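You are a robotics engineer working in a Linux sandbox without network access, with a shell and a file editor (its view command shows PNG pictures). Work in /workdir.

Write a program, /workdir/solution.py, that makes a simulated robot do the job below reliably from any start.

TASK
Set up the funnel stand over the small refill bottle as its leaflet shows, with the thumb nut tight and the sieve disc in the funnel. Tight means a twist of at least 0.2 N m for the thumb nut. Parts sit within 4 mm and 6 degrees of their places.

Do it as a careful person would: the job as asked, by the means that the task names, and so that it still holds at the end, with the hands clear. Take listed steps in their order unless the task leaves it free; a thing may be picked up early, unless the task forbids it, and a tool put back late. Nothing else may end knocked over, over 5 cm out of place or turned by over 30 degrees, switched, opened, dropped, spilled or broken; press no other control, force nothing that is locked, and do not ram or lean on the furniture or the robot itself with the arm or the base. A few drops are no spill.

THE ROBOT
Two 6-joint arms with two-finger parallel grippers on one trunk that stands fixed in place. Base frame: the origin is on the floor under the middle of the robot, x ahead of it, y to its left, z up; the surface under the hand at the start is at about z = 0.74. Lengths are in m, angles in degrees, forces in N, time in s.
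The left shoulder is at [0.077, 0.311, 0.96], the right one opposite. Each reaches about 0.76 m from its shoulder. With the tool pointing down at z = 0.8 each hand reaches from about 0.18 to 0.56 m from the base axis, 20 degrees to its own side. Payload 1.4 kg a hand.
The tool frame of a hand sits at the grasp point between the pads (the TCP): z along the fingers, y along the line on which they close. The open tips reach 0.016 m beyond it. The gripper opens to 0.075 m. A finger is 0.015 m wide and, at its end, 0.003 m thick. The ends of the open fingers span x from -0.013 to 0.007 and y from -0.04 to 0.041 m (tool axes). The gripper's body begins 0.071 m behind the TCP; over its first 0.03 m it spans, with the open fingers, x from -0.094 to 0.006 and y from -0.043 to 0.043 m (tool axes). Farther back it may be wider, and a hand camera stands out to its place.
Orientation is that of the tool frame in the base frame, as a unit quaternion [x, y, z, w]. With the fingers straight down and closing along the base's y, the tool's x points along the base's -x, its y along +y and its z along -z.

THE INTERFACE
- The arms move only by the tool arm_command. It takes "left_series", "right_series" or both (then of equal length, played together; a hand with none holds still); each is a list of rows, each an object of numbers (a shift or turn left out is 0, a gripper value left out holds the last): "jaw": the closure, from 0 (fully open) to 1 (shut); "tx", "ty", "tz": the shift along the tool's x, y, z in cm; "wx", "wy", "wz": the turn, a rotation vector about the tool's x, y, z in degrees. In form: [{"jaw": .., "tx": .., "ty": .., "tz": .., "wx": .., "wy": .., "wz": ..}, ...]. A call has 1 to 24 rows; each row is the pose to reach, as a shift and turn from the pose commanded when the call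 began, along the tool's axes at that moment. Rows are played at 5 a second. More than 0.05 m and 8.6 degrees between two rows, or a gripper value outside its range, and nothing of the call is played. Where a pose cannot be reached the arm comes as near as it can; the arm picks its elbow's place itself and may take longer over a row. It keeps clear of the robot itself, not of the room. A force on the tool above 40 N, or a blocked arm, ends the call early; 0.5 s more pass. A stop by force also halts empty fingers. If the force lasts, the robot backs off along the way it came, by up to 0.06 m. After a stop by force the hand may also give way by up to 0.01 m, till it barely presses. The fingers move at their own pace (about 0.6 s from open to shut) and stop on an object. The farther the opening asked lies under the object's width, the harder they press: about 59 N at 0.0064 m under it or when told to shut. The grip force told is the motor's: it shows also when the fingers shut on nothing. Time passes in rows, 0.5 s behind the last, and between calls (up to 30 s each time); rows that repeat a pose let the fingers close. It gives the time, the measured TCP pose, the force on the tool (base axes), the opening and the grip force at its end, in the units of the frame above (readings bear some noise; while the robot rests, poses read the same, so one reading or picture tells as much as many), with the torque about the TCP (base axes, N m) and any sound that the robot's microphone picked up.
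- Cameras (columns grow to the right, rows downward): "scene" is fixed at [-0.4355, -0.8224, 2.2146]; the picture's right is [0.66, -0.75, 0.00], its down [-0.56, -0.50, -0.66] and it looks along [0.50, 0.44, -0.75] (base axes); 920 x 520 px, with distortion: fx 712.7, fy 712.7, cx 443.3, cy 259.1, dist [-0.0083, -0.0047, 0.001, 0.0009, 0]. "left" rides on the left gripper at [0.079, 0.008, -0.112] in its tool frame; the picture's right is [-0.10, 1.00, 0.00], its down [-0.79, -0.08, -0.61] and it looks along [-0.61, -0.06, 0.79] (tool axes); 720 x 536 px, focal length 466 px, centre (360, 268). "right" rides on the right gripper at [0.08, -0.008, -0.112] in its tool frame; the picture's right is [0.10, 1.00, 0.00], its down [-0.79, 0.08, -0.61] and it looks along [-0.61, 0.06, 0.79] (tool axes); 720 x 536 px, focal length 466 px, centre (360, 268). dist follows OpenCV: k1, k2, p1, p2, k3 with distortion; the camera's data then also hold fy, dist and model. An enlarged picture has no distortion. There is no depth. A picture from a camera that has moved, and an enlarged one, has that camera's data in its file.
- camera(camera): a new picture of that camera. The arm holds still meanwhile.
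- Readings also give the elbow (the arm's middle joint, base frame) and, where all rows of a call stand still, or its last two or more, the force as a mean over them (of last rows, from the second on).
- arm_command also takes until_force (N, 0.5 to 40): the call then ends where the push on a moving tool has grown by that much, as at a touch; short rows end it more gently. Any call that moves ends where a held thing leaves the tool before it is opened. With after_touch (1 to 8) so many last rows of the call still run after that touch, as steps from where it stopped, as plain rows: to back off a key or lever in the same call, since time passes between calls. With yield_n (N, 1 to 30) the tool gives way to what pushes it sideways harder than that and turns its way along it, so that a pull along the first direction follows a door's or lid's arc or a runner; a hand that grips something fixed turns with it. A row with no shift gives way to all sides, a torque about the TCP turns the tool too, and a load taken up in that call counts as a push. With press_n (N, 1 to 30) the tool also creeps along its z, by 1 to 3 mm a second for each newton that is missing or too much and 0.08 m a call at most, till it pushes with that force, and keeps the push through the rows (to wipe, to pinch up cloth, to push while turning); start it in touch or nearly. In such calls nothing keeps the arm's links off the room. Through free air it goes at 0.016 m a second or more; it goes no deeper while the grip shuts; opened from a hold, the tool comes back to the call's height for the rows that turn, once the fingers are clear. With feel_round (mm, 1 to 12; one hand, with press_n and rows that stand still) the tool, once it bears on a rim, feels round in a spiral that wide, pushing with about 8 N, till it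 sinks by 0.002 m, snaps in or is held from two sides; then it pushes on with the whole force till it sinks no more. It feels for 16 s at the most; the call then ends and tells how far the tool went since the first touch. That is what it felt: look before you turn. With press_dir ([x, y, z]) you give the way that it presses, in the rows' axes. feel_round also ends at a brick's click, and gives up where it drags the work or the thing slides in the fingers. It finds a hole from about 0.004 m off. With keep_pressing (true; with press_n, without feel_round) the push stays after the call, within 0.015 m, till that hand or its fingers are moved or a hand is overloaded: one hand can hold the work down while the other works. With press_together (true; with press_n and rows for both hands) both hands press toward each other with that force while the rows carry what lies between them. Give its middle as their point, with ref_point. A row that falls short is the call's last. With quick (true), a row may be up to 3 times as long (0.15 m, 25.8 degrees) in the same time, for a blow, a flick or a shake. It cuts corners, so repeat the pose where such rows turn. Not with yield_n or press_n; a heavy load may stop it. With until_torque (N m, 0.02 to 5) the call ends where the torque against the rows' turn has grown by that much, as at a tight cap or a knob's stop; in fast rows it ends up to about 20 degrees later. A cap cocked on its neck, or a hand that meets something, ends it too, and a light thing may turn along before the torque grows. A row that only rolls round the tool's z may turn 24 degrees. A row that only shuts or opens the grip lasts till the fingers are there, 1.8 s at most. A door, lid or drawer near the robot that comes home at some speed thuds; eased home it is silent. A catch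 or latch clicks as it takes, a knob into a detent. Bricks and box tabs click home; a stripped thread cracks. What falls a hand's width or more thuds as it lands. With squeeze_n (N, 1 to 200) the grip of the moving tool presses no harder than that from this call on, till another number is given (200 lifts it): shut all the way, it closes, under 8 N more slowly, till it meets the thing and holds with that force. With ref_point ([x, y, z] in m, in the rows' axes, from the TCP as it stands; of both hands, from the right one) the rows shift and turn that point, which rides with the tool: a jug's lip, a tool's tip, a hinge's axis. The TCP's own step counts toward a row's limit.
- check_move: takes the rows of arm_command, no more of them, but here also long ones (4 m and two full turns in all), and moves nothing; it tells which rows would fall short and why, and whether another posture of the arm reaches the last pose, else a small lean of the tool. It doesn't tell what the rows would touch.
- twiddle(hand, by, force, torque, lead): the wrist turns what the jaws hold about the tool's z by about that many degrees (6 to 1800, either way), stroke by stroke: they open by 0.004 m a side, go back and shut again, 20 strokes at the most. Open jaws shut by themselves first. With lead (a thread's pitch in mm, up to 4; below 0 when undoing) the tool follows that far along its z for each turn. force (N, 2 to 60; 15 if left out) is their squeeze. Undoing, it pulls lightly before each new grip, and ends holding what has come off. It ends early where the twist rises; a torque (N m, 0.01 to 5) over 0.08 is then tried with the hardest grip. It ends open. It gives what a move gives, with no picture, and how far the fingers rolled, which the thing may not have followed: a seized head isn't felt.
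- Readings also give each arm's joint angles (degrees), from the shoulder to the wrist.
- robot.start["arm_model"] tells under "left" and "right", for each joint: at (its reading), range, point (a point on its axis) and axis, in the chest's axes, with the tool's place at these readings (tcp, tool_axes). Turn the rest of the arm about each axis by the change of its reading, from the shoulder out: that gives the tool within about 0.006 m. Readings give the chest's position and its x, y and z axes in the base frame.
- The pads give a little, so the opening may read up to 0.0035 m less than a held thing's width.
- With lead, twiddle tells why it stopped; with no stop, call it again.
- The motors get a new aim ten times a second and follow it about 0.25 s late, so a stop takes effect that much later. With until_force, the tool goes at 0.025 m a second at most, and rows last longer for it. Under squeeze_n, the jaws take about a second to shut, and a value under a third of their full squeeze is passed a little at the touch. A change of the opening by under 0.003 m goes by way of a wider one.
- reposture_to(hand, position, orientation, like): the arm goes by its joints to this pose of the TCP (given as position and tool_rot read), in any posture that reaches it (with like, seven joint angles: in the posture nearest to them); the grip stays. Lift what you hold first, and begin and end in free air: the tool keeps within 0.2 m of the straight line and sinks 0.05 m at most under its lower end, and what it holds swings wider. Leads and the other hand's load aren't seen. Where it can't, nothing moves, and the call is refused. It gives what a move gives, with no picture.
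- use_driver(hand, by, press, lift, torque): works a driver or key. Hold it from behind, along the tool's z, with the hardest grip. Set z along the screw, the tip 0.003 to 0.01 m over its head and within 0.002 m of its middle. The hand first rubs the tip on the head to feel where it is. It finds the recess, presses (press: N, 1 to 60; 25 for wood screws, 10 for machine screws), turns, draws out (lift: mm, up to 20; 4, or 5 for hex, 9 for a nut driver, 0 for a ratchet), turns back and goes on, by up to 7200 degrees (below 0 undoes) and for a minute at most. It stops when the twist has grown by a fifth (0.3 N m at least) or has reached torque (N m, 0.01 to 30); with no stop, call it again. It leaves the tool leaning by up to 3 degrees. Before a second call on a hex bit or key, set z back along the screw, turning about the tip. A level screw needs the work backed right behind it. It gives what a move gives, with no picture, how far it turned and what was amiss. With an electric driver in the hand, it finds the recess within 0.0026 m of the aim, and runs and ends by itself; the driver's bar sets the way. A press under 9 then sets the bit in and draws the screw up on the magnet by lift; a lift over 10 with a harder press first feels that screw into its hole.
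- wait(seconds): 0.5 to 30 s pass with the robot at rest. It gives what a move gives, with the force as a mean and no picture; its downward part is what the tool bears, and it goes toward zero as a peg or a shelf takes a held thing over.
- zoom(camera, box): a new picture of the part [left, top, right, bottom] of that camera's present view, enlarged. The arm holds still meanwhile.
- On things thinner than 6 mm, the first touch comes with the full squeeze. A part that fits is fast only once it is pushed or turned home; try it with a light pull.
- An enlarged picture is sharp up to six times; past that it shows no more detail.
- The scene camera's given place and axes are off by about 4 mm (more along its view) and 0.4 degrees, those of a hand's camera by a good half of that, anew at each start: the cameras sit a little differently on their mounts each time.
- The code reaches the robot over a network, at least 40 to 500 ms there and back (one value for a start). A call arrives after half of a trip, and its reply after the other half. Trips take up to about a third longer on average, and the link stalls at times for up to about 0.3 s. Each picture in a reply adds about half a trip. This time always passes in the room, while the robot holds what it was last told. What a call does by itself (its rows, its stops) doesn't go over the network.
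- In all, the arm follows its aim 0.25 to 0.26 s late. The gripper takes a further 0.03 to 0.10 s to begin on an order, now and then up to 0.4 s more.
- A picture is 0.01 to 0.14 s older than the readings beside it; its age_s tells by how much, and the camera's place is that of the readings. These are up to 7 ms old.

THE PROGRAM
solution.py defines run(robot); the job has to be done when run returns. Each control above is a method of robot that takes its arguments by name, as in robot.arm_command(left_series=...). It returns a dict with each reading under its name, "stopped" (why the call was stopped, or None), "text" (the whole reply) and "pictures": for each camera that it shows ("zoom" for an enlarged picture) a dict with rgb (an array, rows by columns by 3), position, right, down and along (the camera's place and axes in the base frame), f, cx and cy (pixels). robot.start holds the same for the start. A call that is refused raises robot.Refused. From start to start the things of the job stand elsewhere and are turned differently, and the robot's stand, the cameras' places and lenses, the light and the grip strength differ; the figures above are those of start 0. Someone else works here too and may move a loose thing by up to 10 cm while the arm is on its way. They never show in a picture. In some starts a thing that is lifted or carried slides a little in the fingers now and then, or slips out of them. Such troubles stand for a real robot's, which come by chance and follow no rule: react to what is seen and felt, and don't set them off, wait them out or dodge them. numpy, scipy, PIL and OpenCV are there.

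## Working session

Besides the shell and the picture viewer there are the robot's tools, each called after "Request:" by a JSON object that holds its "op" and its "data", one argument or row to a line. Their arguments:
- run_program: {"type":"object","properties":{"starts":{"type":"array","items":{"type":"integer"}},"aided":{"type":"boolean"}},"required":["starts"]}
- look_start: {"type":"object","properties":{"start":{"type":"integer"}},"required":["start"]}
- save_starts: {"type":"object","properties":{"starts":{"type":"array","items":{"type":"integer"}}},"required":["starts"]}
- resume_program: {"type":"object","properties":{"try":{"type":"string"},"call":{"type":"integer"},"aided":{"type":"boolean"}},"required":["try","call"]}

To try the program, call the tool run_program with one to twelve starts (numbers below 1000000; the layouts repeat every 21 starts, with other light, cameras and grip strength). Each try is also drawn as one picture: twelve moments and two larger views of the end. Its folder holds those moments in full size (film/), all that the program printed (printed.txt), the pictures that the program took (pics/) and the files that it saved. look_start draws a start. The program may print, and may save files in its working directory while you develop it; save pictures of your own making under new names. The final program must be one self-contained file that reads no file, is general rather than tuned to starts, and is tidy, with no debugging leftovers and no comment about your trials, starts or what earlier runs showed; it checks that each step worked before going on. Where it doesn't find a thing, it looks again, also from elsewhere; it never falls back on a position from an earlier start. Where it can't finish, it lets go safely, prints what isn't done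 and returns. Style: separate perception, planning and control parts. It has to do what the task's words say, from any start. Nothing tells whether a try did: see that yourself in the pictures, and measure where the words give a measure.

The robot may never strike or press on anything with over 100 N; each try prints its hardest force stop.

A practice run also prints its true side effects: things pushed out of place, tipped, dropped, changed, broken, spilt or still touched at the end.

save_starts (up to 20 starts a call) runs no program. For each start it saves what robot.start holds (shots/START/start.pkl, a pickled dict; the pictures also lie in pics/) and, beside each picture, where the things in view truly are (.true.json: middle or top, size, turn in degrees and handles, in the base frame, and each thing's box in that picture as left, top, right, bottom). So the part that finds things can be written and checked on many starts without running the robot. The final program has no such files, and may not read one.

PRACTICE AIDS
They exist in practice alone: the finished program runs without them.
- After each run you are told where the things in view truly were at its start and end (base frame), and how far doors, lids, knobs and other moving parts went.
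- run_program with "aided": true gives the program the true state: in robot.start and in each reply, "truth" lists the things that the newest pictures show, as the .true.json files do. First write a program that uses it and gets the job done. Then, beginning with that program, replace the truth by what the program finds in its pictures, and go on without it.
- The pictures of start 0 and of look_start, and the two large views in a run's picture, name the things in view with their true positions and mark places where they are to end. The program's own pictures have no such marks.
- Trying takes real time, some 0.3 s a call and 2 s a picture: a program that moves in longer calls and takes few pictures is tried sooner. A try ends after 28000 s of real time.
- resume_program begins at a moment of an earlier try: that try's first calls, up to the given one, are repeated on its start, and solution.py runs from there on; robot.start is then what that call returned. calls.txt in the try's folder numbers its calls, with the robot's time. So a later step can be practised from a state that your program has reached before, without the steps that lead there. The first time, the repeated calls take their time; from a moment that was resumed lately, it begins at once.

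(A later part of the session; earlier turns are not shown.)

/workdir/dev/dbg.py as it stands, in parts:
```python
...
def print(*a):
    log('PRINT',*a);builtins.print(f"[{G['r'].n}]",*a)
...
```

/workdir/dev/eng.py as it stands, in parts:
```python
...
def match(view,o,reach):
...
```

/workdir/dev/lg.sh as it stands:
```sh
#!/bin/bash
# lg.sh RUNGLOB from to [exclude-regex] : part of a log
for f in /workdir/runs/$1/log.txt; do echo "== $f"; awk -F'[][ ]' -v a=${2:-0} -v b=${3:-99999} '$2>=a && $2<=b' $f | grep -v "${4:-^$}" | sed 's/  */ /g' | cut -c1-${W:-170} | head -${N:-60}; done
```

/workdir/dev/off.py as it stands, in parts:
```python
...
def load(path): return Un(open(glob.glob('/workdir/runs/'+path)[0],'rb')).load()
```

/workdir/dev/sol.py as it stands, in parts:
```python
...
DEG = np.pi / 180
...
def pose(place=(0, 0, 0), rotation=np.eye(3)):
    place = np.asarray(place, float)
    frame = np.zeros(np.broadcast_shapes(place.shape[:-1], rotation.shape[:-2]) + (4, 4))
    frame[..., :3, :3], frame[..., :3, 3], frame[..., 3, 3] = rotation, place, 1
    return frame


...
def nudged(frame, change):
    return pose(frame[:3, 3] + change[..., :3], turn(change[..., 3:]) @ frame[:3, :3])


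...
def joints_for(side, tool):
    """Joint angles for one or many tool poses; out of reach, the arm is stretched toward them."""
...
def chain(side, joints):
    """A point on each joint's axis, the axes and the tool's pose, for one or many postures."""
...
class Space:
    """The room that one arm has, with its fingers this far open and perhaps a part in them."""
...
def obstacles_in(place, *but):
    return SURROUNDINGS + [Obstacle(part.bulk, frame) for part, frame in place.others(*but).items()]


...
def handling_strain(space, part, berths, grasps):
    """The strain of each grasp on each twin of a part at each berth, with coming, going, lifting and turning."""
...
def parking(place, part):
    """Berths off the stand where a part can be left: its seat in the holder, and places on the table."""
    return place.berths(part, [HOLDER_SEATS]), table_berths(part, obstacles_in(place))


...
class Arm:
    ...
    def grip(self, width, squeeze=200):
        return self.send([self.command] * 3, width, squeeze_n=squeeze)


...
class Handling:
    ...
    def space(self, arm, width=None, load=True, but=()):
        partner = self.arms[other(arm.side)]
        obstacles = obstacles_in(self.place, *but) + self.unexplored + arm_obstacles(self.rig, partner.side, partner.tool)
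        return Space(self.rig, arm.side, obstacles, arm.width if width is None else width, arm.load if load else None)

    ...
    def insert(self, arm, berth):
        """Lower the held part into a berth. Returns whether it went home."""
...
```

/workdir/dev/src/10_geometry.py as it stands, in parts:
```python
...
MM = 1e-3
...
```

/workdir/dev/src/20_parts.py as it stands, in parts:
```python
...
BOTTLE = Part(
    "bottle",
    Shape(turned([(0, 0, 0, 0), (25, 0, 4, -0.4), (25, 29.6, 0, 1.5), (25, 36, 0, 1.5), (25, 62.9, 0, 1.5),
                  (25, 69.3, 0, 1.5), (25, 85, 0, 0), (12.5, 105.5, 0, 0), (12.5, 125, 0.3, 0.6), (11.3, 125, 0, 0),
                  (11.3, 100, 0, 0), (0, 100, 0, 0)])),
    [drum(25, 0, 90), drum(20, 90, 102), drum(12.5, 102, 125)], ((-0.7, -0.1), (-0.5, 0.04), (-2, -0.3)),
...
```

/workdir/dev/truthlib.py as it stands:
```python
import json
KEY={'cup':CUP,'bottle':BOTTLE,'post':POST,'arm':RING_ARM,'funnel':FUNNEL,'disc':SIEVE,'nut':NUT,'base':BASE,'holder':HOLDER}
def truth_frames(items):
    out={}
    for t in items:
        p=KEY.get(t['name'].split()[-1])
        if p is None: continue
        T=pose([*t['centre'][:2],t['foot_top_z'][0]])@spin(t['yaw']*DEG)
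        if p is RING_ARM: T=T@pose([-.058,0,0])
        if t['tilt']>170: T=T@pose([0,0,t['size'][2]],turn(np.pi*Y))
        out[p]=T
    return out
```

```bash
cd /workdir; cat > tmp/cmd.py <<'E'
import sys,re,ast
sys.path.insert(0,'dev')
from sol import *
np.set_printoptions(precision=2,suppress=True,linewidth=200)
run,a,b=sys.argv[1],int(sys.argv[2]),int(sys.argv[3])
cmd=None
for l in open(f'runs/{run}/raw.txt'):
    m=re.match(r"(\d+) (\w+) (\d+) (\{.*?\}) (\{.*?\}) (\[.*?\]) (\[.*?\]) (\[.*?\]) (\[.*?\]) (.*)",l)
    n=int(m[1])
    if n<a or n>b: continue
    side=m[2];row=ast.literal_eval(m[4]);p=np.array(ast.literal_eval(m[6]));j=np.array(ast.literal_eval(m[7]))
    q=np.array([j[0],j[1],j[3],j[4],90-j[5],j[6]])*DEG
    T=chain(side,q)[2]
    if cmd is None or 'now the measured' in l: cmd=T
    else: cmd=cmd@nudged(pose(),np.r_[[row[k]/100 for k in('tx','ty','tz')],[row[k]*DEG for k in('wx','wy','wz')]])
    c=joints_for(side,cmd)
    print(n,m[3],'cmd',c/DEG,'c-q',(c-q)/DEG,'dp',(cmd[:3,3]-T[:3,3])*1e3)
E
python3 tmp/cmd.py 031_start15 420 437
```

```text
420 14 cmd [33.9 38.2 64.4 39.3 -0.9 12.6] c-q [ 0. -0.  0. -0.  0. -0.] dp [0. 0. 0.]
421 2 cmd [34.48 39.28 63.11 41.84 -4.69 16.82] c-q [ 0.08  0.58 -0.49  1.74 -1.19  0.72] dp [-2.66 -4.5  -5.58]
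422 2 cmd [35.14 39.84 62.06 43.01 -7.85 21.28] c-q [ 0.14  0.34 -0.14  1.61 -1.65  1.38] dp [-2.97 -5.14 -5.04]
423 2 cmd [ 35.78  40.66  60.54  44.63 -10.93  25.81] c-q [ 0.18  0.76 -0.86  2.23 -1.63  1.61] dp [-3.04 -4.57 -5.36]
424 2 cmd [ 36.4   41.75  58.51  46.74 -13.92  30.44] c-q [ 0.1   0.35  0.01  1.54 -1.52  1.64] dp [-3.1  -5.22 -5.54]
425 2 cmd [ 37.    43.14  55.92  49.36 -16.8   35.17] c-q [ 0.2   0.64 -0.48  1.96 -1.6   2.07] dp [-3.39 -4.37 -5.68]
426 1 cmd [ 36.74  42.94  55.33  48.14 -15.34  33.12] c-q [-0.06 -0.26  0.53 -0.36 -0.44  0.32] dp [ 0.7  -1.57 -0.06]
427 3 cmd [ 36.74  42.94  55.33  48.14 -15.34  33.12] c-q [ 0.04 -0.36  0.43 -0.46 -0.34  0.32] dp [ 0.58 -0.09  1.64]
428 10 cmd [ 27.22  52.53  37.59  64.24  30.88 -38.82] c-q [-0.08  0.63 -1.01  0.94  0.08 -0.62] dp [ 0.06 -0.98 -1.29]
429 1 cmd [ 27.46  51.84  38.15  64.23  30.68 -38.82] c-q [-0.14  0.24 -1.55  1.03  0.28 -0.62] dp [ 1.16 -0.4   5.35]
430 1 cmd [ 27.13  52.42  37.05  64.19  31.11 -39.19] c-q [-0.17  0.52 -0.15  0.19  0.21 -0.39] dp [ 0.58 -1.08 -4.03]
431 1 cmd [ 27.47  52.58  38.4   63.65  30.77 -38.99] c-q [ 0.07  0.38 -1.4   0.75 -0.03 -0.19] dp [0.83 1.01 3.24]
432 3 cmd [ 27.47  52.58  38.4   63.65  30.77 -38.99] c-q [ 0.07  0.28 -1.1   0.35 -0.03  0.11] dp [1.21 1.38 3.  ]
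433 2 cmd [ 27.89  48.77  44.43  59.08  28.25 -33.89] c-q [ 0.09 -0.13 -1.47  0.88 -1.35  2.01] dp [ 1.42 -1.22  7.31]
434 1 cmd [ 27.68  49.12  44.79  58.83  29.76 -36.13] c-q [-0.02  0.32 -1.41  0.83 -0.14  0.37] dp [1.12 0.17 3.79]
435 3 cmd [ 27.68  49.12  44.79  58.83  29.76 -36.13] c-q [-0.02  0.32 -1.31  0.73 -0.14  0.27] dp [1.25 0.17 3.35]
436 5 cmd [ 24.12  45.4   39.18  69.52  31.58 -40.3 ] c-q [-0.18 -0.2  -0.72  0.42  0.18 -0.5 ] dp [ 0.95 -1.11  5.27]
```

```bash
cd /workdir; W=190 N=110 dev/lg.sh 031_start16 50 190 "base \|  find"
```

```text
== /workdir/runs/031_start16/log.txt
[56 195s] MOVE cpu 51
[56 195s] TAKE drip cup right 0 lean 30 cost 0.1 -> base
[59 203s] examine drip cup 0.66/1.00 0.67/1.00 ('at', [512.0, -198.0, 740.0], 'tilt', 0, 'd', [-0.6, 0.3, 1.0, -0.3, -0.3, 0.0]) T:[0.517, -0.199, 0.749] y113.0 t0 d1
[60 205s] MOVED cup [0.517, -0.199, 0.749] -> [0.474, -0.215, 0.749] tilt 0 yaw 113.0 117.0
[61 205s] MOVED cup [0.474, -0.215, 0.749] -> [0.467, -0.218, 0.749] tilt 0 yaw 117.0 118.0
[61 205s] examine drip cup 0.68/0.97 0.69/0.96 ('at', [467.0, -216.0, 738.0], 'tilt', 0, 'd', [-44.3, -17.7, -1.2, 0.3, 0.1, 0.0]) T:[0.467, -0.218, 0.749] y118.0 t0 d2
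[61 205s] PRINT Setback: the drip cup is not where it was.
[61 205s] MOVE cpu 53
[61 205s] TAKE drip cup right 0 lean 30 cost 0.1 -> base
[62 208s] MOVED cup [0.467, -0.218, 0.749] -> [0.444, -0.228, 0.749] tilt 0 yaw 118.0 118.0
[63 208s] examine drip cup 0.75/1.00 0.76/1.00 ('at', [438.0, -229.0, 740.0], 'tilt', 1, 'd', [-29.7, -12.8, 2.0, -0.7, 0.2, -0.0]) T:[0.444, -0.228, 0.749] y118.0 t0 d3
[63 208s] PRINT Setback: the drip cup is not where it was.
[63 208s] MOVE cpu 55
[63 208s] TAKE drip cup right 0 lean 31 cost 0.3 -> base
[65 212s] examine drip cup 0.67/1.00 0.67/1.00 ('at', [438.0, -228.0, 740.0], 'tilt', 0, 'd', [0.6, 1.1, -0.1, 0.3, -0.1, 0.0]) T:[0.444, -0.228, 0.749] y118.0 t0 d4
[67 214s] examine drip cup 0.70/1.00 0.70/1.00 ('at', [439.0, -230.0, 740.0], 'tilt', 1, 'd', [0.8, -1.9, -0.4, -0.1, -0.1, 0.0]) T:[0.444, -0.228, 0.749] y118.0 t0 d5
[70 219s] grip w 56.4 miss [-0.2 0. 0.2] shift [-1. -0.1 -1.4 -0.3 0.3 0.2]
[72 220s] load ['0.68/0.88'] [ 1.4 -0.2 0.2 0.2 -0.4 -0.1] w 56.1 d6
[78 237s] load ['0.63/0.88', '0.63/0.88', '0.63/0.88', '0.43/0.78', '0.40/0.94', '0.54/0.82', '0.40/0.94'] [ 0.3 0.3 0.3 0.1 0.4 -0.1] w 56.1 d7
[80 237s] right 0.65/0.62 0.64/0.88 [ 0.1 2. -0.3 -0.2 0.1 0. ] d8
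[80 237s] left 0.55/0.82 0.70/0.74 [-0.9 3.2 0.4 -0.3 0.7 0. ] d9
[80 237s] scene 0.65/0.19 0.00/0.00 [ 1.2 2.4 0.9 -0.1 0.1 0. ] d10
[80 237s] gauge drip cup [-0.9 1.9 0.2 -0.2 0.4 -0. ] sd 0.4 T:[0.518, 0.067, 0.796] y-137.0 t1
[85 243s] descended [ 1.3 -0. 0.8 0. -0. 0. ] lead [ 1.6 -0.7 0.4 0.1 -0.1 0. ]
[86 246s] carry 10 [ 4.3 0.4 4.9 0.2 -1.1 -0. ] M 0.03 w 56.1 
[87 248s] carry 10 [ 3.2 0.1 4.2 0.1 -1. 0. ] M 0.01 w 56.1 
[88 253s] carry 20 [ 0.9 -0.2 4.8 -0. -0.4 -0. ] M 0.02 w 56.1 
[89 258s] carry 20 [ 1.2 -0.9 4.2 -0. -0.4 -0. ] M 0.02 w 56.1 
[90 262s] carry 20 [ 1. -1.2 5. -0. -0.5 0. ] M -0.08 w 56.1 
[91 267s] carry 20 [ 0.6 -0.4 4.3 -0.1 -0.4 0. ] M 0.01 w 56.1 
[91 267s] insert False
[96 271s] load ['0.67/0.88', '0.66/0.88', '0.43/1.00', '0.43/0.87', '0.39/0.93', '0.43/0.85', '0.37/0.93'] [-1.7 -1. 0.7 -0.5 -0.2 0.3] w 56.1 d11
[98 271s] right 0.67/0.66 0.67/0.88 [ 0.8 -0.6 -0.4 0.1 0.2 -0. ] d12
[98 271s] left 0.55/0.82 0.74/0.73 [-1. 1. 1.1 -0.5 0.1 -0. ] d13
[98 271s] scene 0.65/0.18 0.00/0.00 [ 0. -0. 0. 0. 0. -0.] d14
[98 271s] gauge drip cup [-1.1 -0.8 0.7 -0.2 0.2 0. ] sd 0.4 T:[0.521, 0.064, 0.799] y-137.0 t0
[103 278s] descended [-1.1 -1. -1.5 -0.3 0.1 0. ] lead [ 1.6 0.9 2.8 0.3 -0.2 0.1]
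[104 280s] carry 10 [ 3.7 1.7 5.5 0.4 -0.9 0. ] M 0.00 w 56.1 
[105 285s] carry 20 [-1.4 -0. 1.2 -0.3 0.5 0. ] M 0.04 w 56.1 
[106 287s] carry 10 [ 0.9 0.3 1.1 -0. 0.2 0. ] M 0.01 w 56.1 
[107 292s] carry 20 [-0.5 0.4 -0.2 0. 0.2 -0. ] M -0.02 w 56.1 
[107 292s] insert True
[113 297s] right 0.72/0.65 0.78/0.91 [ 0.4 0.9 0.3 0.2 -0.6 0. ] d15
[113 297s] left 0.59/0.62 0.70/0.89 [ 0.3 1.2 -0.7 1.3 -0.1 0. ] d16
[113 297s] scene 0.62/0.13 0.00/0.00 [ 0. 0. 0. -0. -0. -0.] d17
[113 297s] gauge drip cup [ 0.6 1. -0.4 0.9 -0.3 -0. ] sd 0.4 T:[0.52, 0.066, 0.767] y-135.0 t0
[113 297s] MOVE cpu 60
[113 297s] TAKE bottle left 0 lean 30 cost 0.1 -> drip cup
[118 318s] examine bottle 0.83/0.97 0.83/0.97 ('at', [523.0, -47.0, 743.0], 'tilt', 0, 'd', [3.3, 3.1, 1.8, -0.1, -0.0, -0.0]) T:[0.526, -0.052, 0.802] y111.0 t0 d18
[120 320s] examine bottle 0.80/0.97 0.80/0.97 ('at', [522.0, -47.0, 743.0], 'tilt', 0, 'd', [-0.7, 0.1, 0.0, 0.0, -0.0, -0.0]) T:[0.526, -0.052, 0.802] y111.0 t0 d19
[123 325s] grip w 46.6 miss [-1. -0.2 0.4] shift [ 0.6 -0.5 0. -0.2 -0.2 -0.4]
[125 326s] load ['0.62/0.76', '0.63/0.76', '0.62/0.76', '0.26/0.81', '0.29/0.92', '0.14/0.77', '0.15/0.83'] [ 0.4 -0.3 2.3 -0.2 1.9 0.1] w 46.6 d20
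[129 340s] load ['0.65/0.75', '0.65/0.75', '0.61/0.77', '0.28/0.83', '0.42/0.75', '0.18/0.84', '0.31/1.00'] [-0.4 0.6 1.1 0.2 0.6 -0.1] w 46.6 d21
[131 340s] left 0.87/0.19 0.64/0.75 [-2. -1.8 -3.6 0. -0. 0. ] d22
[131 340s] right 0.72/0.90 0.81/0.64 [-4. -0.7 0.9 -0.4 -2.4 0. ] d23
[131 340s] scene 0.63/0.56 0.68/0.19 [ 9.7 -0.1 3.8 -0.3 -1.1 -0. ] d24
[131 340s] gauge bottle [ 1.2 -0.6 1.8 -0.5 -0.1 -0. ] sd 0.6 T:[0.516, 0.062, 0.857] y171.0 t2
[136 346s] descended [-0.3 -0.7 -0.1 -0.2 -0.1 -0. ] lead [ 0.5 -0.3 1.7 -0. -0.2 0. ]
[137 348s] carry 10 [ 1. -1.8 15.8 -0.7 -0.2 -0. ] M -0.04 w 46.6 
[138 351s] carry 10 [ 1.8 -2.9 15.9 -1. -0.5 0. ] M 0.04 w 46.6 
[139 355s] carry 20 [-0.1 -0.2 17.1 0. 0.1 -0. ] M 0.04 w 46.6 
[140 360s] carry 20 [-1.1 -1. 16.5 -0.1 -0. 0. ] M -0.09 w 46.6 
[141 365s] carry 20 [ 0.4 -1.3 17.3 -0.2 -0. 0. ] M 0.01 w 46.6 
[142 369s] carry 20 [ 0.3 -0.4 17.3 -0.2 0.2 0. ] M 0.00 w 46.6 
[142 369s] insert False
[147 373s] load ['0.65/0.75', '0.65/0.75', '0.64/0.75', '0.28/0.80', '0.41/0.75', '0.18/0.87', '0.19/0.97'] [ 2.1 0.7 1.5 -0.3 0.3 0.2] w 46.6 d25
[149 373s] left 0.88/0.17 0.65/0.75 [-2.6 -1. -3.4 0.3 0.1 -0. ] d26
[149 373s] right 0.69/0.90 0.82/0.62 [-5.2 -0.5 1.5 -0.4 -2.5 -0. ] d27
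[149 373s] scene 0.68/0.61 0.64/0.14 [ 8.7 0. 3.8 -0.2 -1.1 0. ] d28
[149 373s] gauge bottle [ 0.7 0.2 1.8 -0.4 -0.1 0. ] sd 0.7 T:[0.515, 0.06, 0.858] y171.0 t2
[154 379s] descended [ 0.6 -1. 0.6 -0.3 0.2 -0. ] lead [ 0.2 -1. 2.9 0. -0.2 -0.1]
[155 382s] carry 10 [-0.3 -1. 15.5 -0.5 -0.1 -0. ] M -0.04 w 46.6 
[156 384s] carry 10 [-0.4 -0.4 15.3 -0.5 -0.1 -0. ] M -0.03 w 46.6 
[157 389s] carry 20 [-1.1 -0.3 17.4 0.1 0. 0. ] M 0.03 w 46.6 
[158 394s] carry 20 [-0.3 -0.4 17.8 -0.2 0.1 0. ] M -0.05 w 46.6 
[159 398s] carry 20 [-1.1 -0.8 17. -0. 0.1 0. ] M -0.01 w 46.6 
[160 403s] carry 20 [-0.4 0.4 17.1 -0. 0. 0. ] M 0.02 w 46.6 
[160 403s] insert False
[165 407s] load ['0.65/0.75', '0.65/0.75', '0.64/0.75', '0.25/0.84', '0.27/0.79', '0.19/0.87', '0.18/0.97'] [ 1.9 -0. 0.7 -0.4 0.2 0.2] w 46.6 d29
[167 407s] left 0.85/0.20 0.65/0.75 [-2.6 -1.8 -3. 0.2 0. -0. ] d30
[167 407s] right 0.72/0.89 0.82/0.64 [-5.3 -1. 1.7 -0.3 -2.3 0. ] d31
[167 407s] scene 0.73/0.62 0.64/0.12 [ 8.5 -0.9 3.8 -0.2 -1. 0. ] d32
[167 407s] gauge bottle [-0.6 -0.6 2.3 -0.1 0.1 -0. ] sd 0.6 T:[0.515, 0.058, 0.856] y171.0 t2
[172 412s] descended [ 0.2 -0.8 0.9 -0.1 -0. 0. ] lead [ 0.7 0.2 1.1 0. -0.2 -0.1]
[173 415s] carry 10 [-0. -1.4 15.7 -0.6 -0. -0. ] M -0.05 w 46.6 
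[174 418s] carry 10 [ 0.6 -1.5 15.8 -0.4 -0.1 -0. ] M -0.01 w 46.6 
[175 422s] carry 20 [-0.2 -1.5 17.3 -0.4 -0.1 0. ] M 0.02 w 46.6 
[176 427s] carry 20 [ 0.9 -0.3 17.7 -0.2 -0.1 -0. ] M 0.02 w 46.6 
[177 431s] carry 20 [ 0.3 -0.2 17.3 0.1 0. -0. ] M -0.04 w 46.6 
[178 436s] carry 20 [ 1.6 -0.5 17.4 0. -0.2 -0. ] M 0.02 w 46.6 
[178 436s] insert False
[180 438s] PRINT Setback: the bottle would not go into its place.
[180 438s] MOVE cpu 66
[180 438s] PRINT Setback: the bottle cannot be put there as it is held.
[180 438s] MOVE cpu 66
[180 438s] PRINT Setback: the bottle cannot be put there as it is held.
[180 438s] MOVE cpu 66
[180 438s] PRINT Setback: the bottle cannot be put there as it is held.
[180 438s] MOVE cpu 66
[180 438s] PRINT Setback: the bottle cannot be put there as it is held.
[180 438s] MOVE cpu 66
[180 438s] PRINT Setback: the bottle cannot be put there as it is held.
[180 438s] MOVE cpu 66
[180 438s] PRINT Setback: the bottle cannot be put there as it is held.
[180 438s] MOVE cpu 66
[180 438s] PRINT Setback: the bottle cannot be put there as it is held.
[180 438s] MOVE cpu 66
[180 438s] PRINT Setback: the bottle cannot be put there as it is held.
[180 438s] MOVE cpu 66
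[180 438s] PRINT Setback: the bottle cannot be put there as it is held.
```

View /workdir/runs/031_start16/film.png

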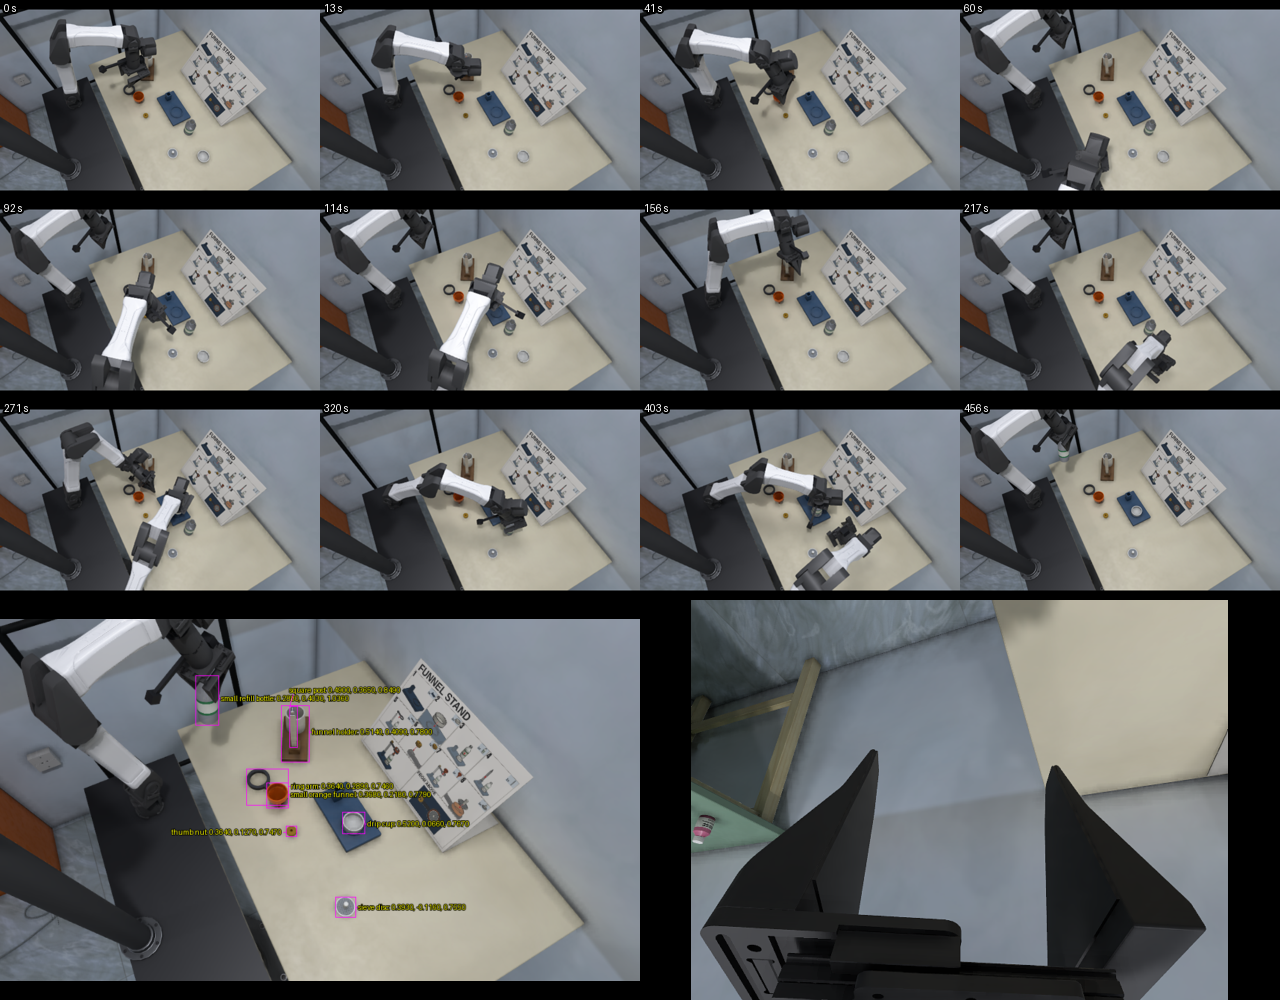

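```bash
cd /workdir; cat dev/show.py; python3 dev/show.py 031_start16 22,23,24,32
```

```text
import sys,glob;sys.path.insert(0,'/workdir/dev')
from vis import *
d=glob.glob(f'/workdir/runs/{sys.argv[1]}*')[0];fs=sorted(glob.glob(d+'/d*.jpg'))
if len(sys.argv)>2: fs=eval(f'fs[{sys.argv[2]}]') if ':' in sys.argv[2] else [fs[int(i)] for i in sys.argv[2].split(',')]
cols=2 if len(fs)<=4 else 3 if len(fs)<=9 else 4 if len(fs)<=12 else 5;w=1800//cols
mosaic([cv2.imread(f) for f in fs],cols,(min(w,800),int(min(w,800)*.7)),'/workdir/tmp/a.png');print(len(fs))Traceback (most recent call last):
  File "/workdir/dev/show.py", line 4, in <module>
    if len(sys.argv)>2: fs=eval(f'fs[{sys.argv[2]}]') if ':' in sys.argv[2] else [fs[int(i)] for i in sys.argv[2].split(',')]
                                                                                  ~~^^^^^^^^
IndexError: list index out of range
```

View /workdir/tmp/a.png

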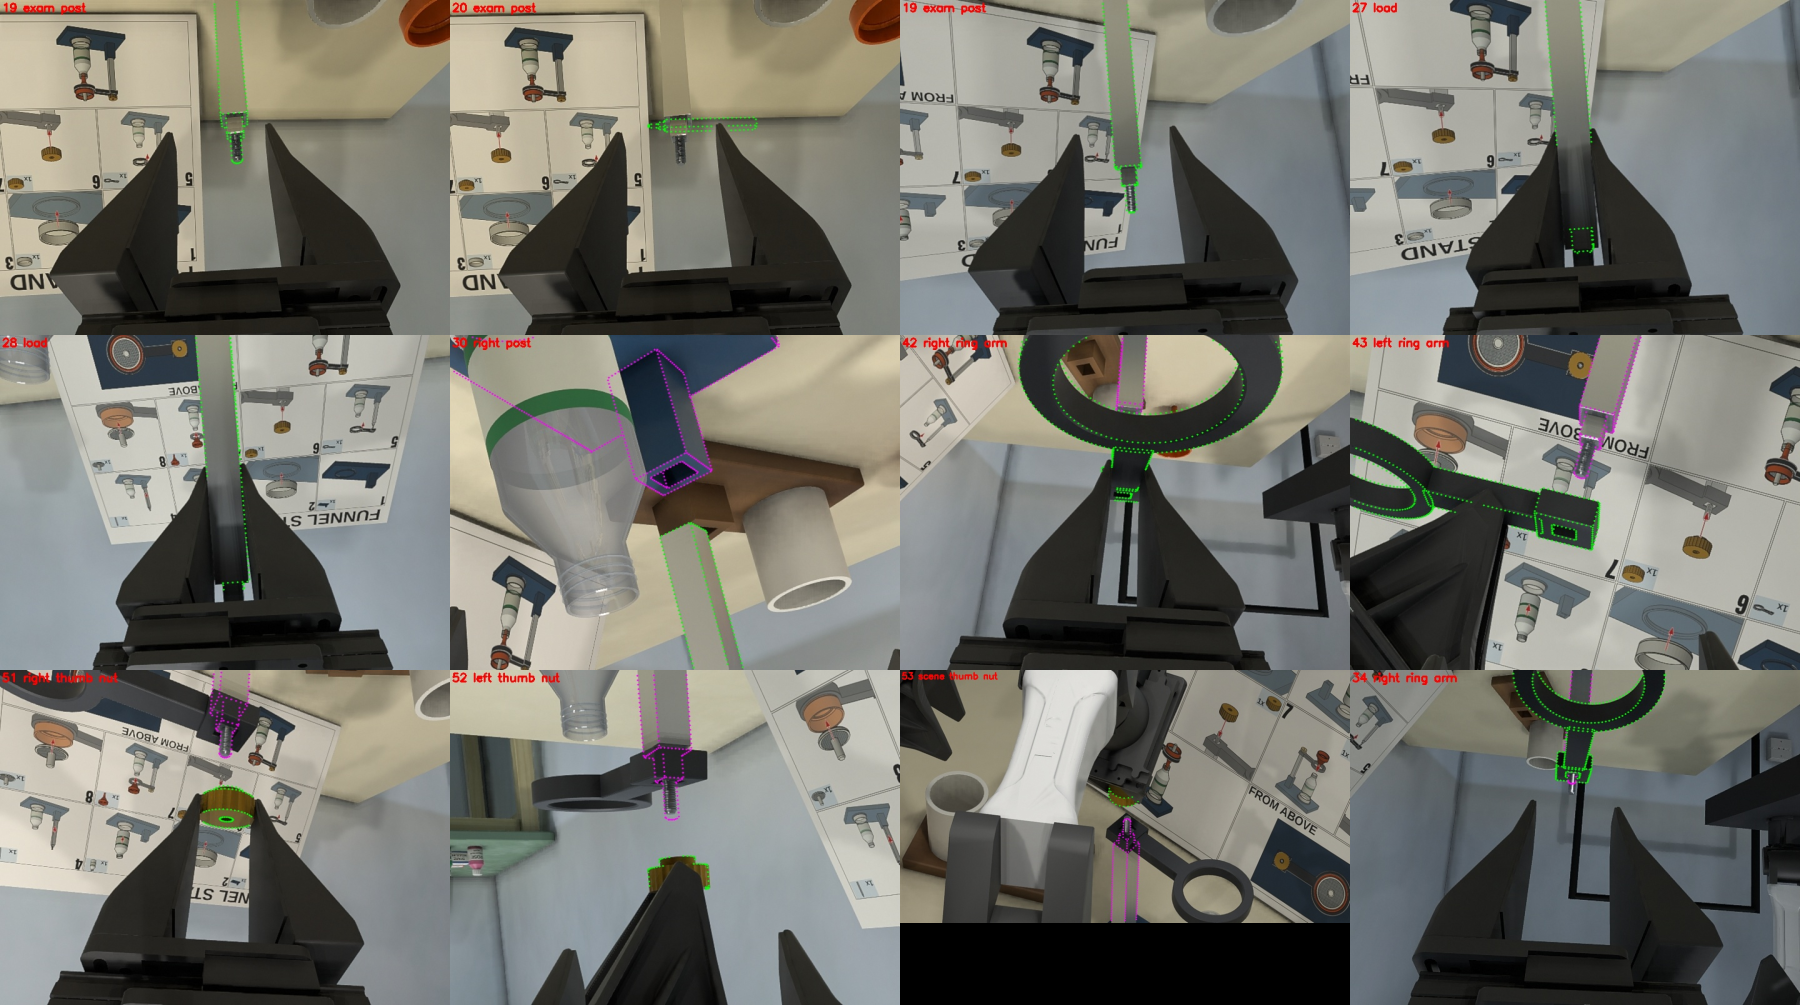

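```bash
cd /workdir; sed -i 's/fs\[int(i)\] for i/fs[int(i)-1] for i/' dev/show.py; python3 dev/show.py 031_start16 22,23,24,32
```

```text
4
```

View /workdir/tmp/a.png

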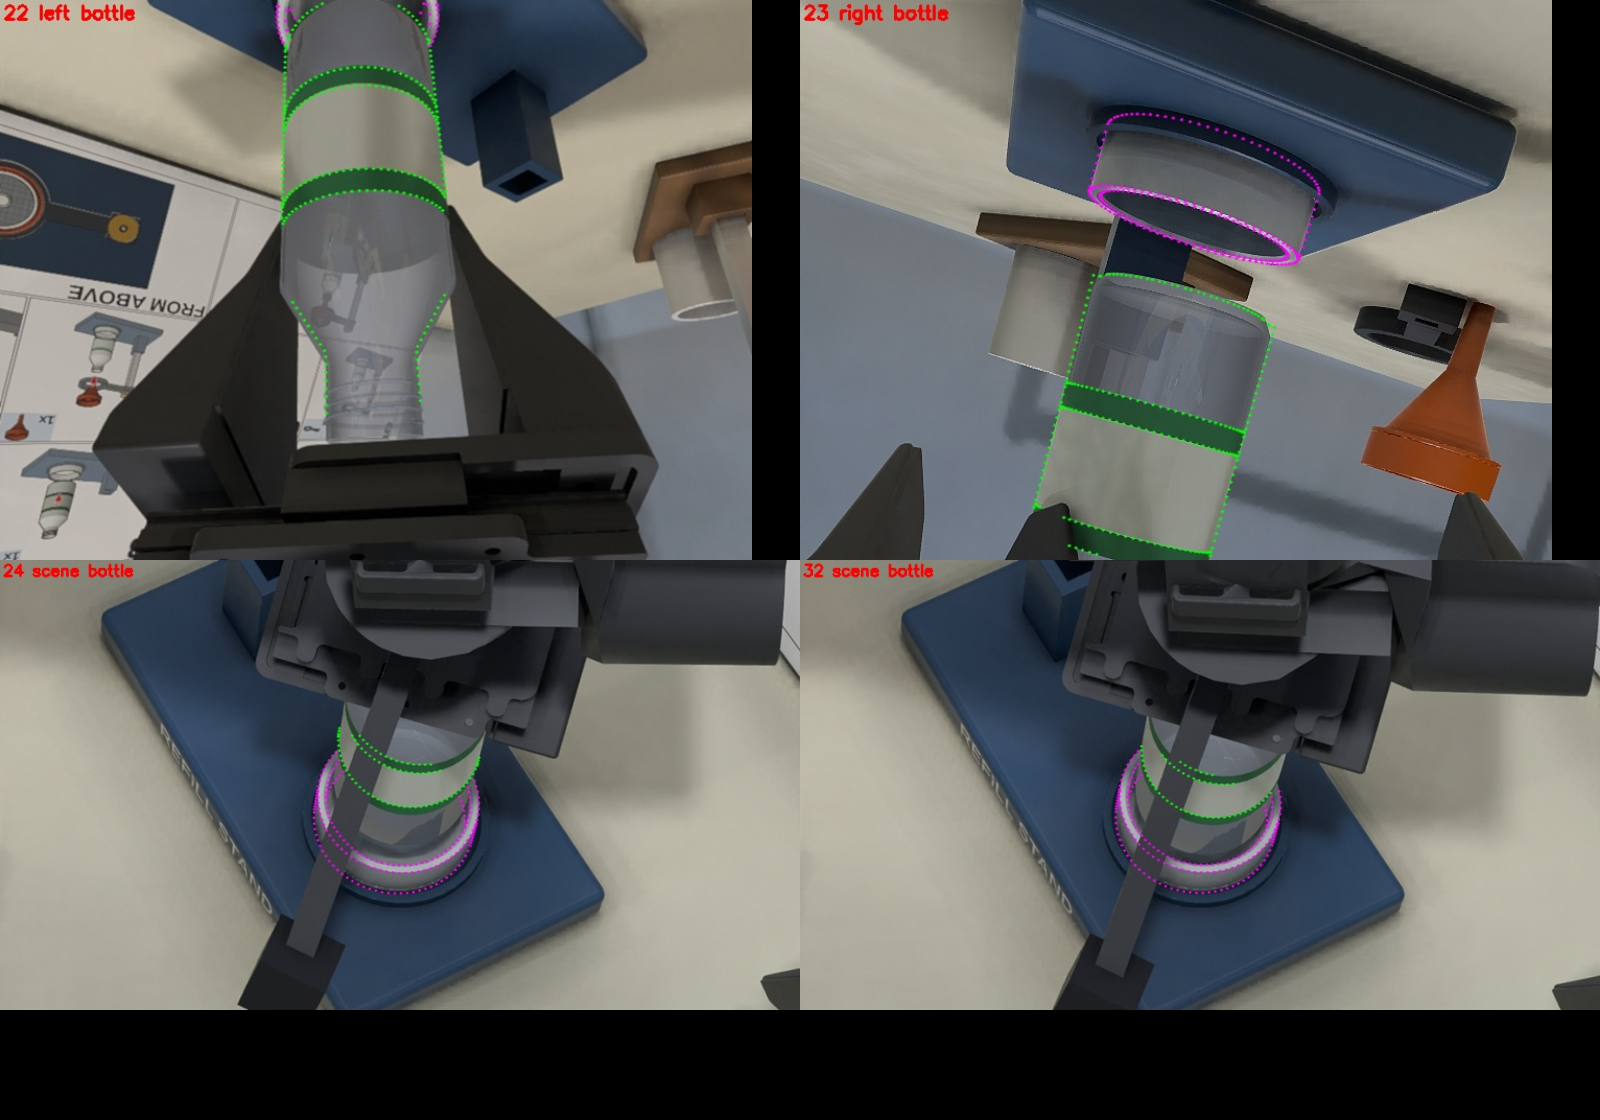

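```bash
cd /workdir; cat dev/off.py; cat > tmp/t1.py <<'E'
import sys;sys.path.insert(0,'dev')
from off import *
h,j=load('031_start16/job180.pkl')
arm=h.arms['left'];p=h.place
bs=sum(parking(p,BOTTLE),[]);print(len(bs),[ (b.frame[:3,3]*1e3).round() for b in bs])
print(arm.load.frame, arm.width)
sp=h.space(arm,arm.load.grip.opening*MM,False)
st=handling_strain(sp,BOTTLE,bs,inv(arm.load.frame)[None]@pose(-0.005*Z))[0];print(st.min(1))
sp=Space(h.rig,'left',obstacles_in(p),0.075)
st=handling_strain(sp,BOTTLE,bs,inv(arm.load.frame)[None]@pose(-0.005*Z))[0];print(st.min(1))
E
python3 tmp/t1.py; W=200 N=70 dev/lg.sh 031_start6 176 290 "base \|carry\|  find"
```

```text
import sys,glob,pickle,json,time
sys.path.insert(0,'/workdir/dev')
from sol import *
import sol
from vis import *
exec(open('/workdir/dev/truthlib.py').read())
np.set_printoptions(precision=1,suppress=True,linewidth=200)
U=np.array([1e3,1e3,1e3,1/DEG,1/DEG,1/DEG]);PARTS={p.name:p for p in THINGS}
class Un(pickle.Unpickler):
    def persistent_load(s,k): return None if k=='R' else PARTS[k[1:]] if k[0]=='P' else getattr(sol,k[1:])
def load(path): return Un(open(glob.glob('/workdir/runs/'+path)[0],'rb')).load()
7 [array([ 390., -500.,  740.]), array([ 390., -380.,  740.]), array([ 330., -280.,  740.]), array([ 450., -280.,  740.]), array([ 490., -440.,  740.]), array([ 530., -200.,  740.]), array([ 290., -440.,  740.])]
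[[-0.8 -0.  -0.5  0. ]
 [-0.   1.   0.  -0. ]
 [ 0.5  0.  -0.8  0.1]
 [ 0.   0.   0.   1. ]] 0.0466
[inf inf inf inf inf inf inf]
[inf inf inf inf inf inf inf]
== /workdir/runs/031_start6/log.txt
[180 408s] load ['0.73/0.48'] [-1.2 1.9 0.4 0.8 -0.1 0.3] w 15.3 d44
[182 408s] left 0.00/0.00 0.85/0.47 [-2.4 2.2 -0.3 0.3 0. 0.1] d45
[182 408s] right 0.81/0.24 0.95/0.42 [-1.5 -1.5 -2. 0.4 0.8 1.3] d46
[182 408s] scene 0.75/0.68 0.93/0.57 [-2.6 0.1 0.2 -0.7 0.4 0.9] d47
[182 408s] gauge post [-1.5 -1.6 -1.8 0. 0.6 0.7] sd 0.7 T:[0.569, 0.012, 0.917] y0.0 t1
[187 416s] descended [-1.3 -0.6 1.9 -0.1 0. 0. ] lead [ 4. -1.2 12.2 -0.9 -1.8 0.2]
[196 442s] insert True
[202 446s] left 0.00/0.00 0.83/0.47 [-0.3 4.7 2.3 0.2 -1. -0.6] d48
[202 446s] right 0.72/0.26 0.96/0.28 [-0.4 -0.6 -0. 0.8 -0.2 0.4] d49
[202 446s] scene 0.77/0.54 0.88/0.49 [-0.3 0.6 0.4 -0.6 -0.4 -0.1] d50
[202 446s] gauge post [-0. 0.2 -0.3 -0.2 -0.1 0.1] sd 2.8 T:[0.57, 0.01, 0.853] y0.0 t0
[202 446s] MOVE cpu 63
[202 446s] TAKE funnel left 0 lean 30 cost 0.1 -> holder
[206 462s] examine funnel 0.88/0.96 0.88/0.96 ('at', [440.0, 288.0, 751.0], 'tilt', 0, 'd', [-4.5, 2.4, 1.1, -0.0, -0.6, -0.0]) T:[0.452, 0.293, 0.792] y11.0 t0 d51
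[206 462s] review moved holder [-92.9 -56.2 5.7 1.9 3.1 35.1] T:[0.552, 0.113, 0.786] y-19.0 t4 d52
[208 466s] examine funnel 0.87/1.00 0.87/1.00 ('at', [441.0, 289.0, 753.0], 'tilt', 1, 'd', [0.9, 0.3, 2.8, 0.2, -0.3, 0.0]) T:[0.452, 0.293, 0.792] y11.0 t0 d53
[211 471s] grip w 56.4 miss [-1. -0.5 -0. ] shift [-1.2 0.2 -2.9 -0.1 0.3 0.1]
[213 473s] load ['0.83/0.91'] [ 0.3 0.4 0.3 -0.3 -0.2 0.2] w 56.4 d54
[219 489s] load ['0.79/0.91'] [ 0.5 -0.2 -1.2 -0.1 0. 0. ] w 56.4 d55
[221 489s] left 0.89/0.39 0.79/0.91 [-1.5 -2.2 2.5 0.1 -0.3 0. ] d56
[221 489s] right 0.96/0.04 0.91/0.41 [-1.7 -0.1 -0.6 -0.5 -0.2 -0. ] d57
[221 489s] scene 0.83/0.54 0.76/0.53 [-0.3 -2.8 0.4 0.1 -0.4 -0. ] d58
[221 489s] gauge funnel [-1.3 -2.5 1.9 0.1 -0.4 -0. ] sd 1.6 T:[0.616, 0.202, 0.883] y62.0 t1
[229 500s] descended [ 1.3 1.1 -0.9 0.2 -0.4 -0. ] lead [ 1. -0.3 4.6 -0.1 -0.4 0. ]
[232 511s] insert True
[236 515s] examine funnel 0.88/0.90 0.88/0.90 ('at', [602.0, 203.0, 740.0], 'tilt', 0, 'd', [-3.3, 4.2, -19.5, -0.1, 0.3, 0.0]) T:[0.614, 0.203, 0.779] y61.0 t0 d59
[236 515s] MOVE cpu 67
[236 515s] TAKE ring arm left 0 lean 22 cost 2.3 -> (array([ 0.4, -0.1, 0.7]), 0)
[240 534s] examine ring arm 0.71/0.69 0.71/0.69 ('at', [458.0, 179.0, 741.0], 'tilt', 0, 'd', [-33.4, -5.0, -0.5, -0.4, 0.2, -18.5]) T:[0.473, 0.239, 0.746] y87.0 t0 d60
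[240 534s] PRINT Setback: the ring arm is not where it was.
[240 534s] MOVE cpu 74
[240 534s] TAKE ring arm left 0 lean 23 cost 2.3 -> (array([ 0.4, -0.1, 0.7]), 0)
[242 544s] examine ring arm 0.75/0.73 0.75/0.73 ('at', [458.0, 178.0, 740.0], 'tilt', 0, 'd', [-0.3, -0.9, -0.2, -0.1, 0.0, 0.1]) T:[0.473, 0.239, 0.746] y87.0 t0 d61
[244 546s] examine ring arm 0.72/0.77 0.72/0.77 ('at', [458.0, 176.0, 740.0], 'tilt', 0, 'd', [-0.3, -1.7, -0.1, -0.1, -0.1, -0.2]) T:[0.473, 0.239, 0.746] y87.0 t0 d62
[248 552s] grip w 14.7 miss [ 0.7 0.4 -0.2] shift [-0. -0.5 0.1 0. -0. -0.1]
[249 554s] MOVED holder [0.552, 0.113, 0.786] -> [0.558, 0.11, 0.798] tilt 13 yaw -19.0 -18.0
[250 554s] load ['0.68/0.58', '0.46/0.65', '0.51/0.56', '0.22/0.73', '0.34/0.53', '0.16/0.84', '0.30/0.50'] [ 0.3 -0.5 0.2 -0.2 -0.1 0.1] w 14.7 d63
[251 558s] MOVED holder [0.558, 0.11, 0.798] -> [0.551, 0.114, 0.78] tilt 0 yaw -18.0 -19.0
[251 558s] TEXT ['heard: thud', 'stopped in row 12 (left hand): the held thing left the tool; the commanded pose is now the measured one']
[251 558s] PRINT Setback: the ring arm is no longer in the fingers.
[251 558s] MOVE cpu 82
[278 644s] examine ring arm 0.21/0.96 0.09/0.94 NONE T:[0.449, 0.209, 0.766] y84.0 t90 d64
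[289 684s] PRINT Setback: not found: ring arm.
[289 684s] MOVE cpu 102
```

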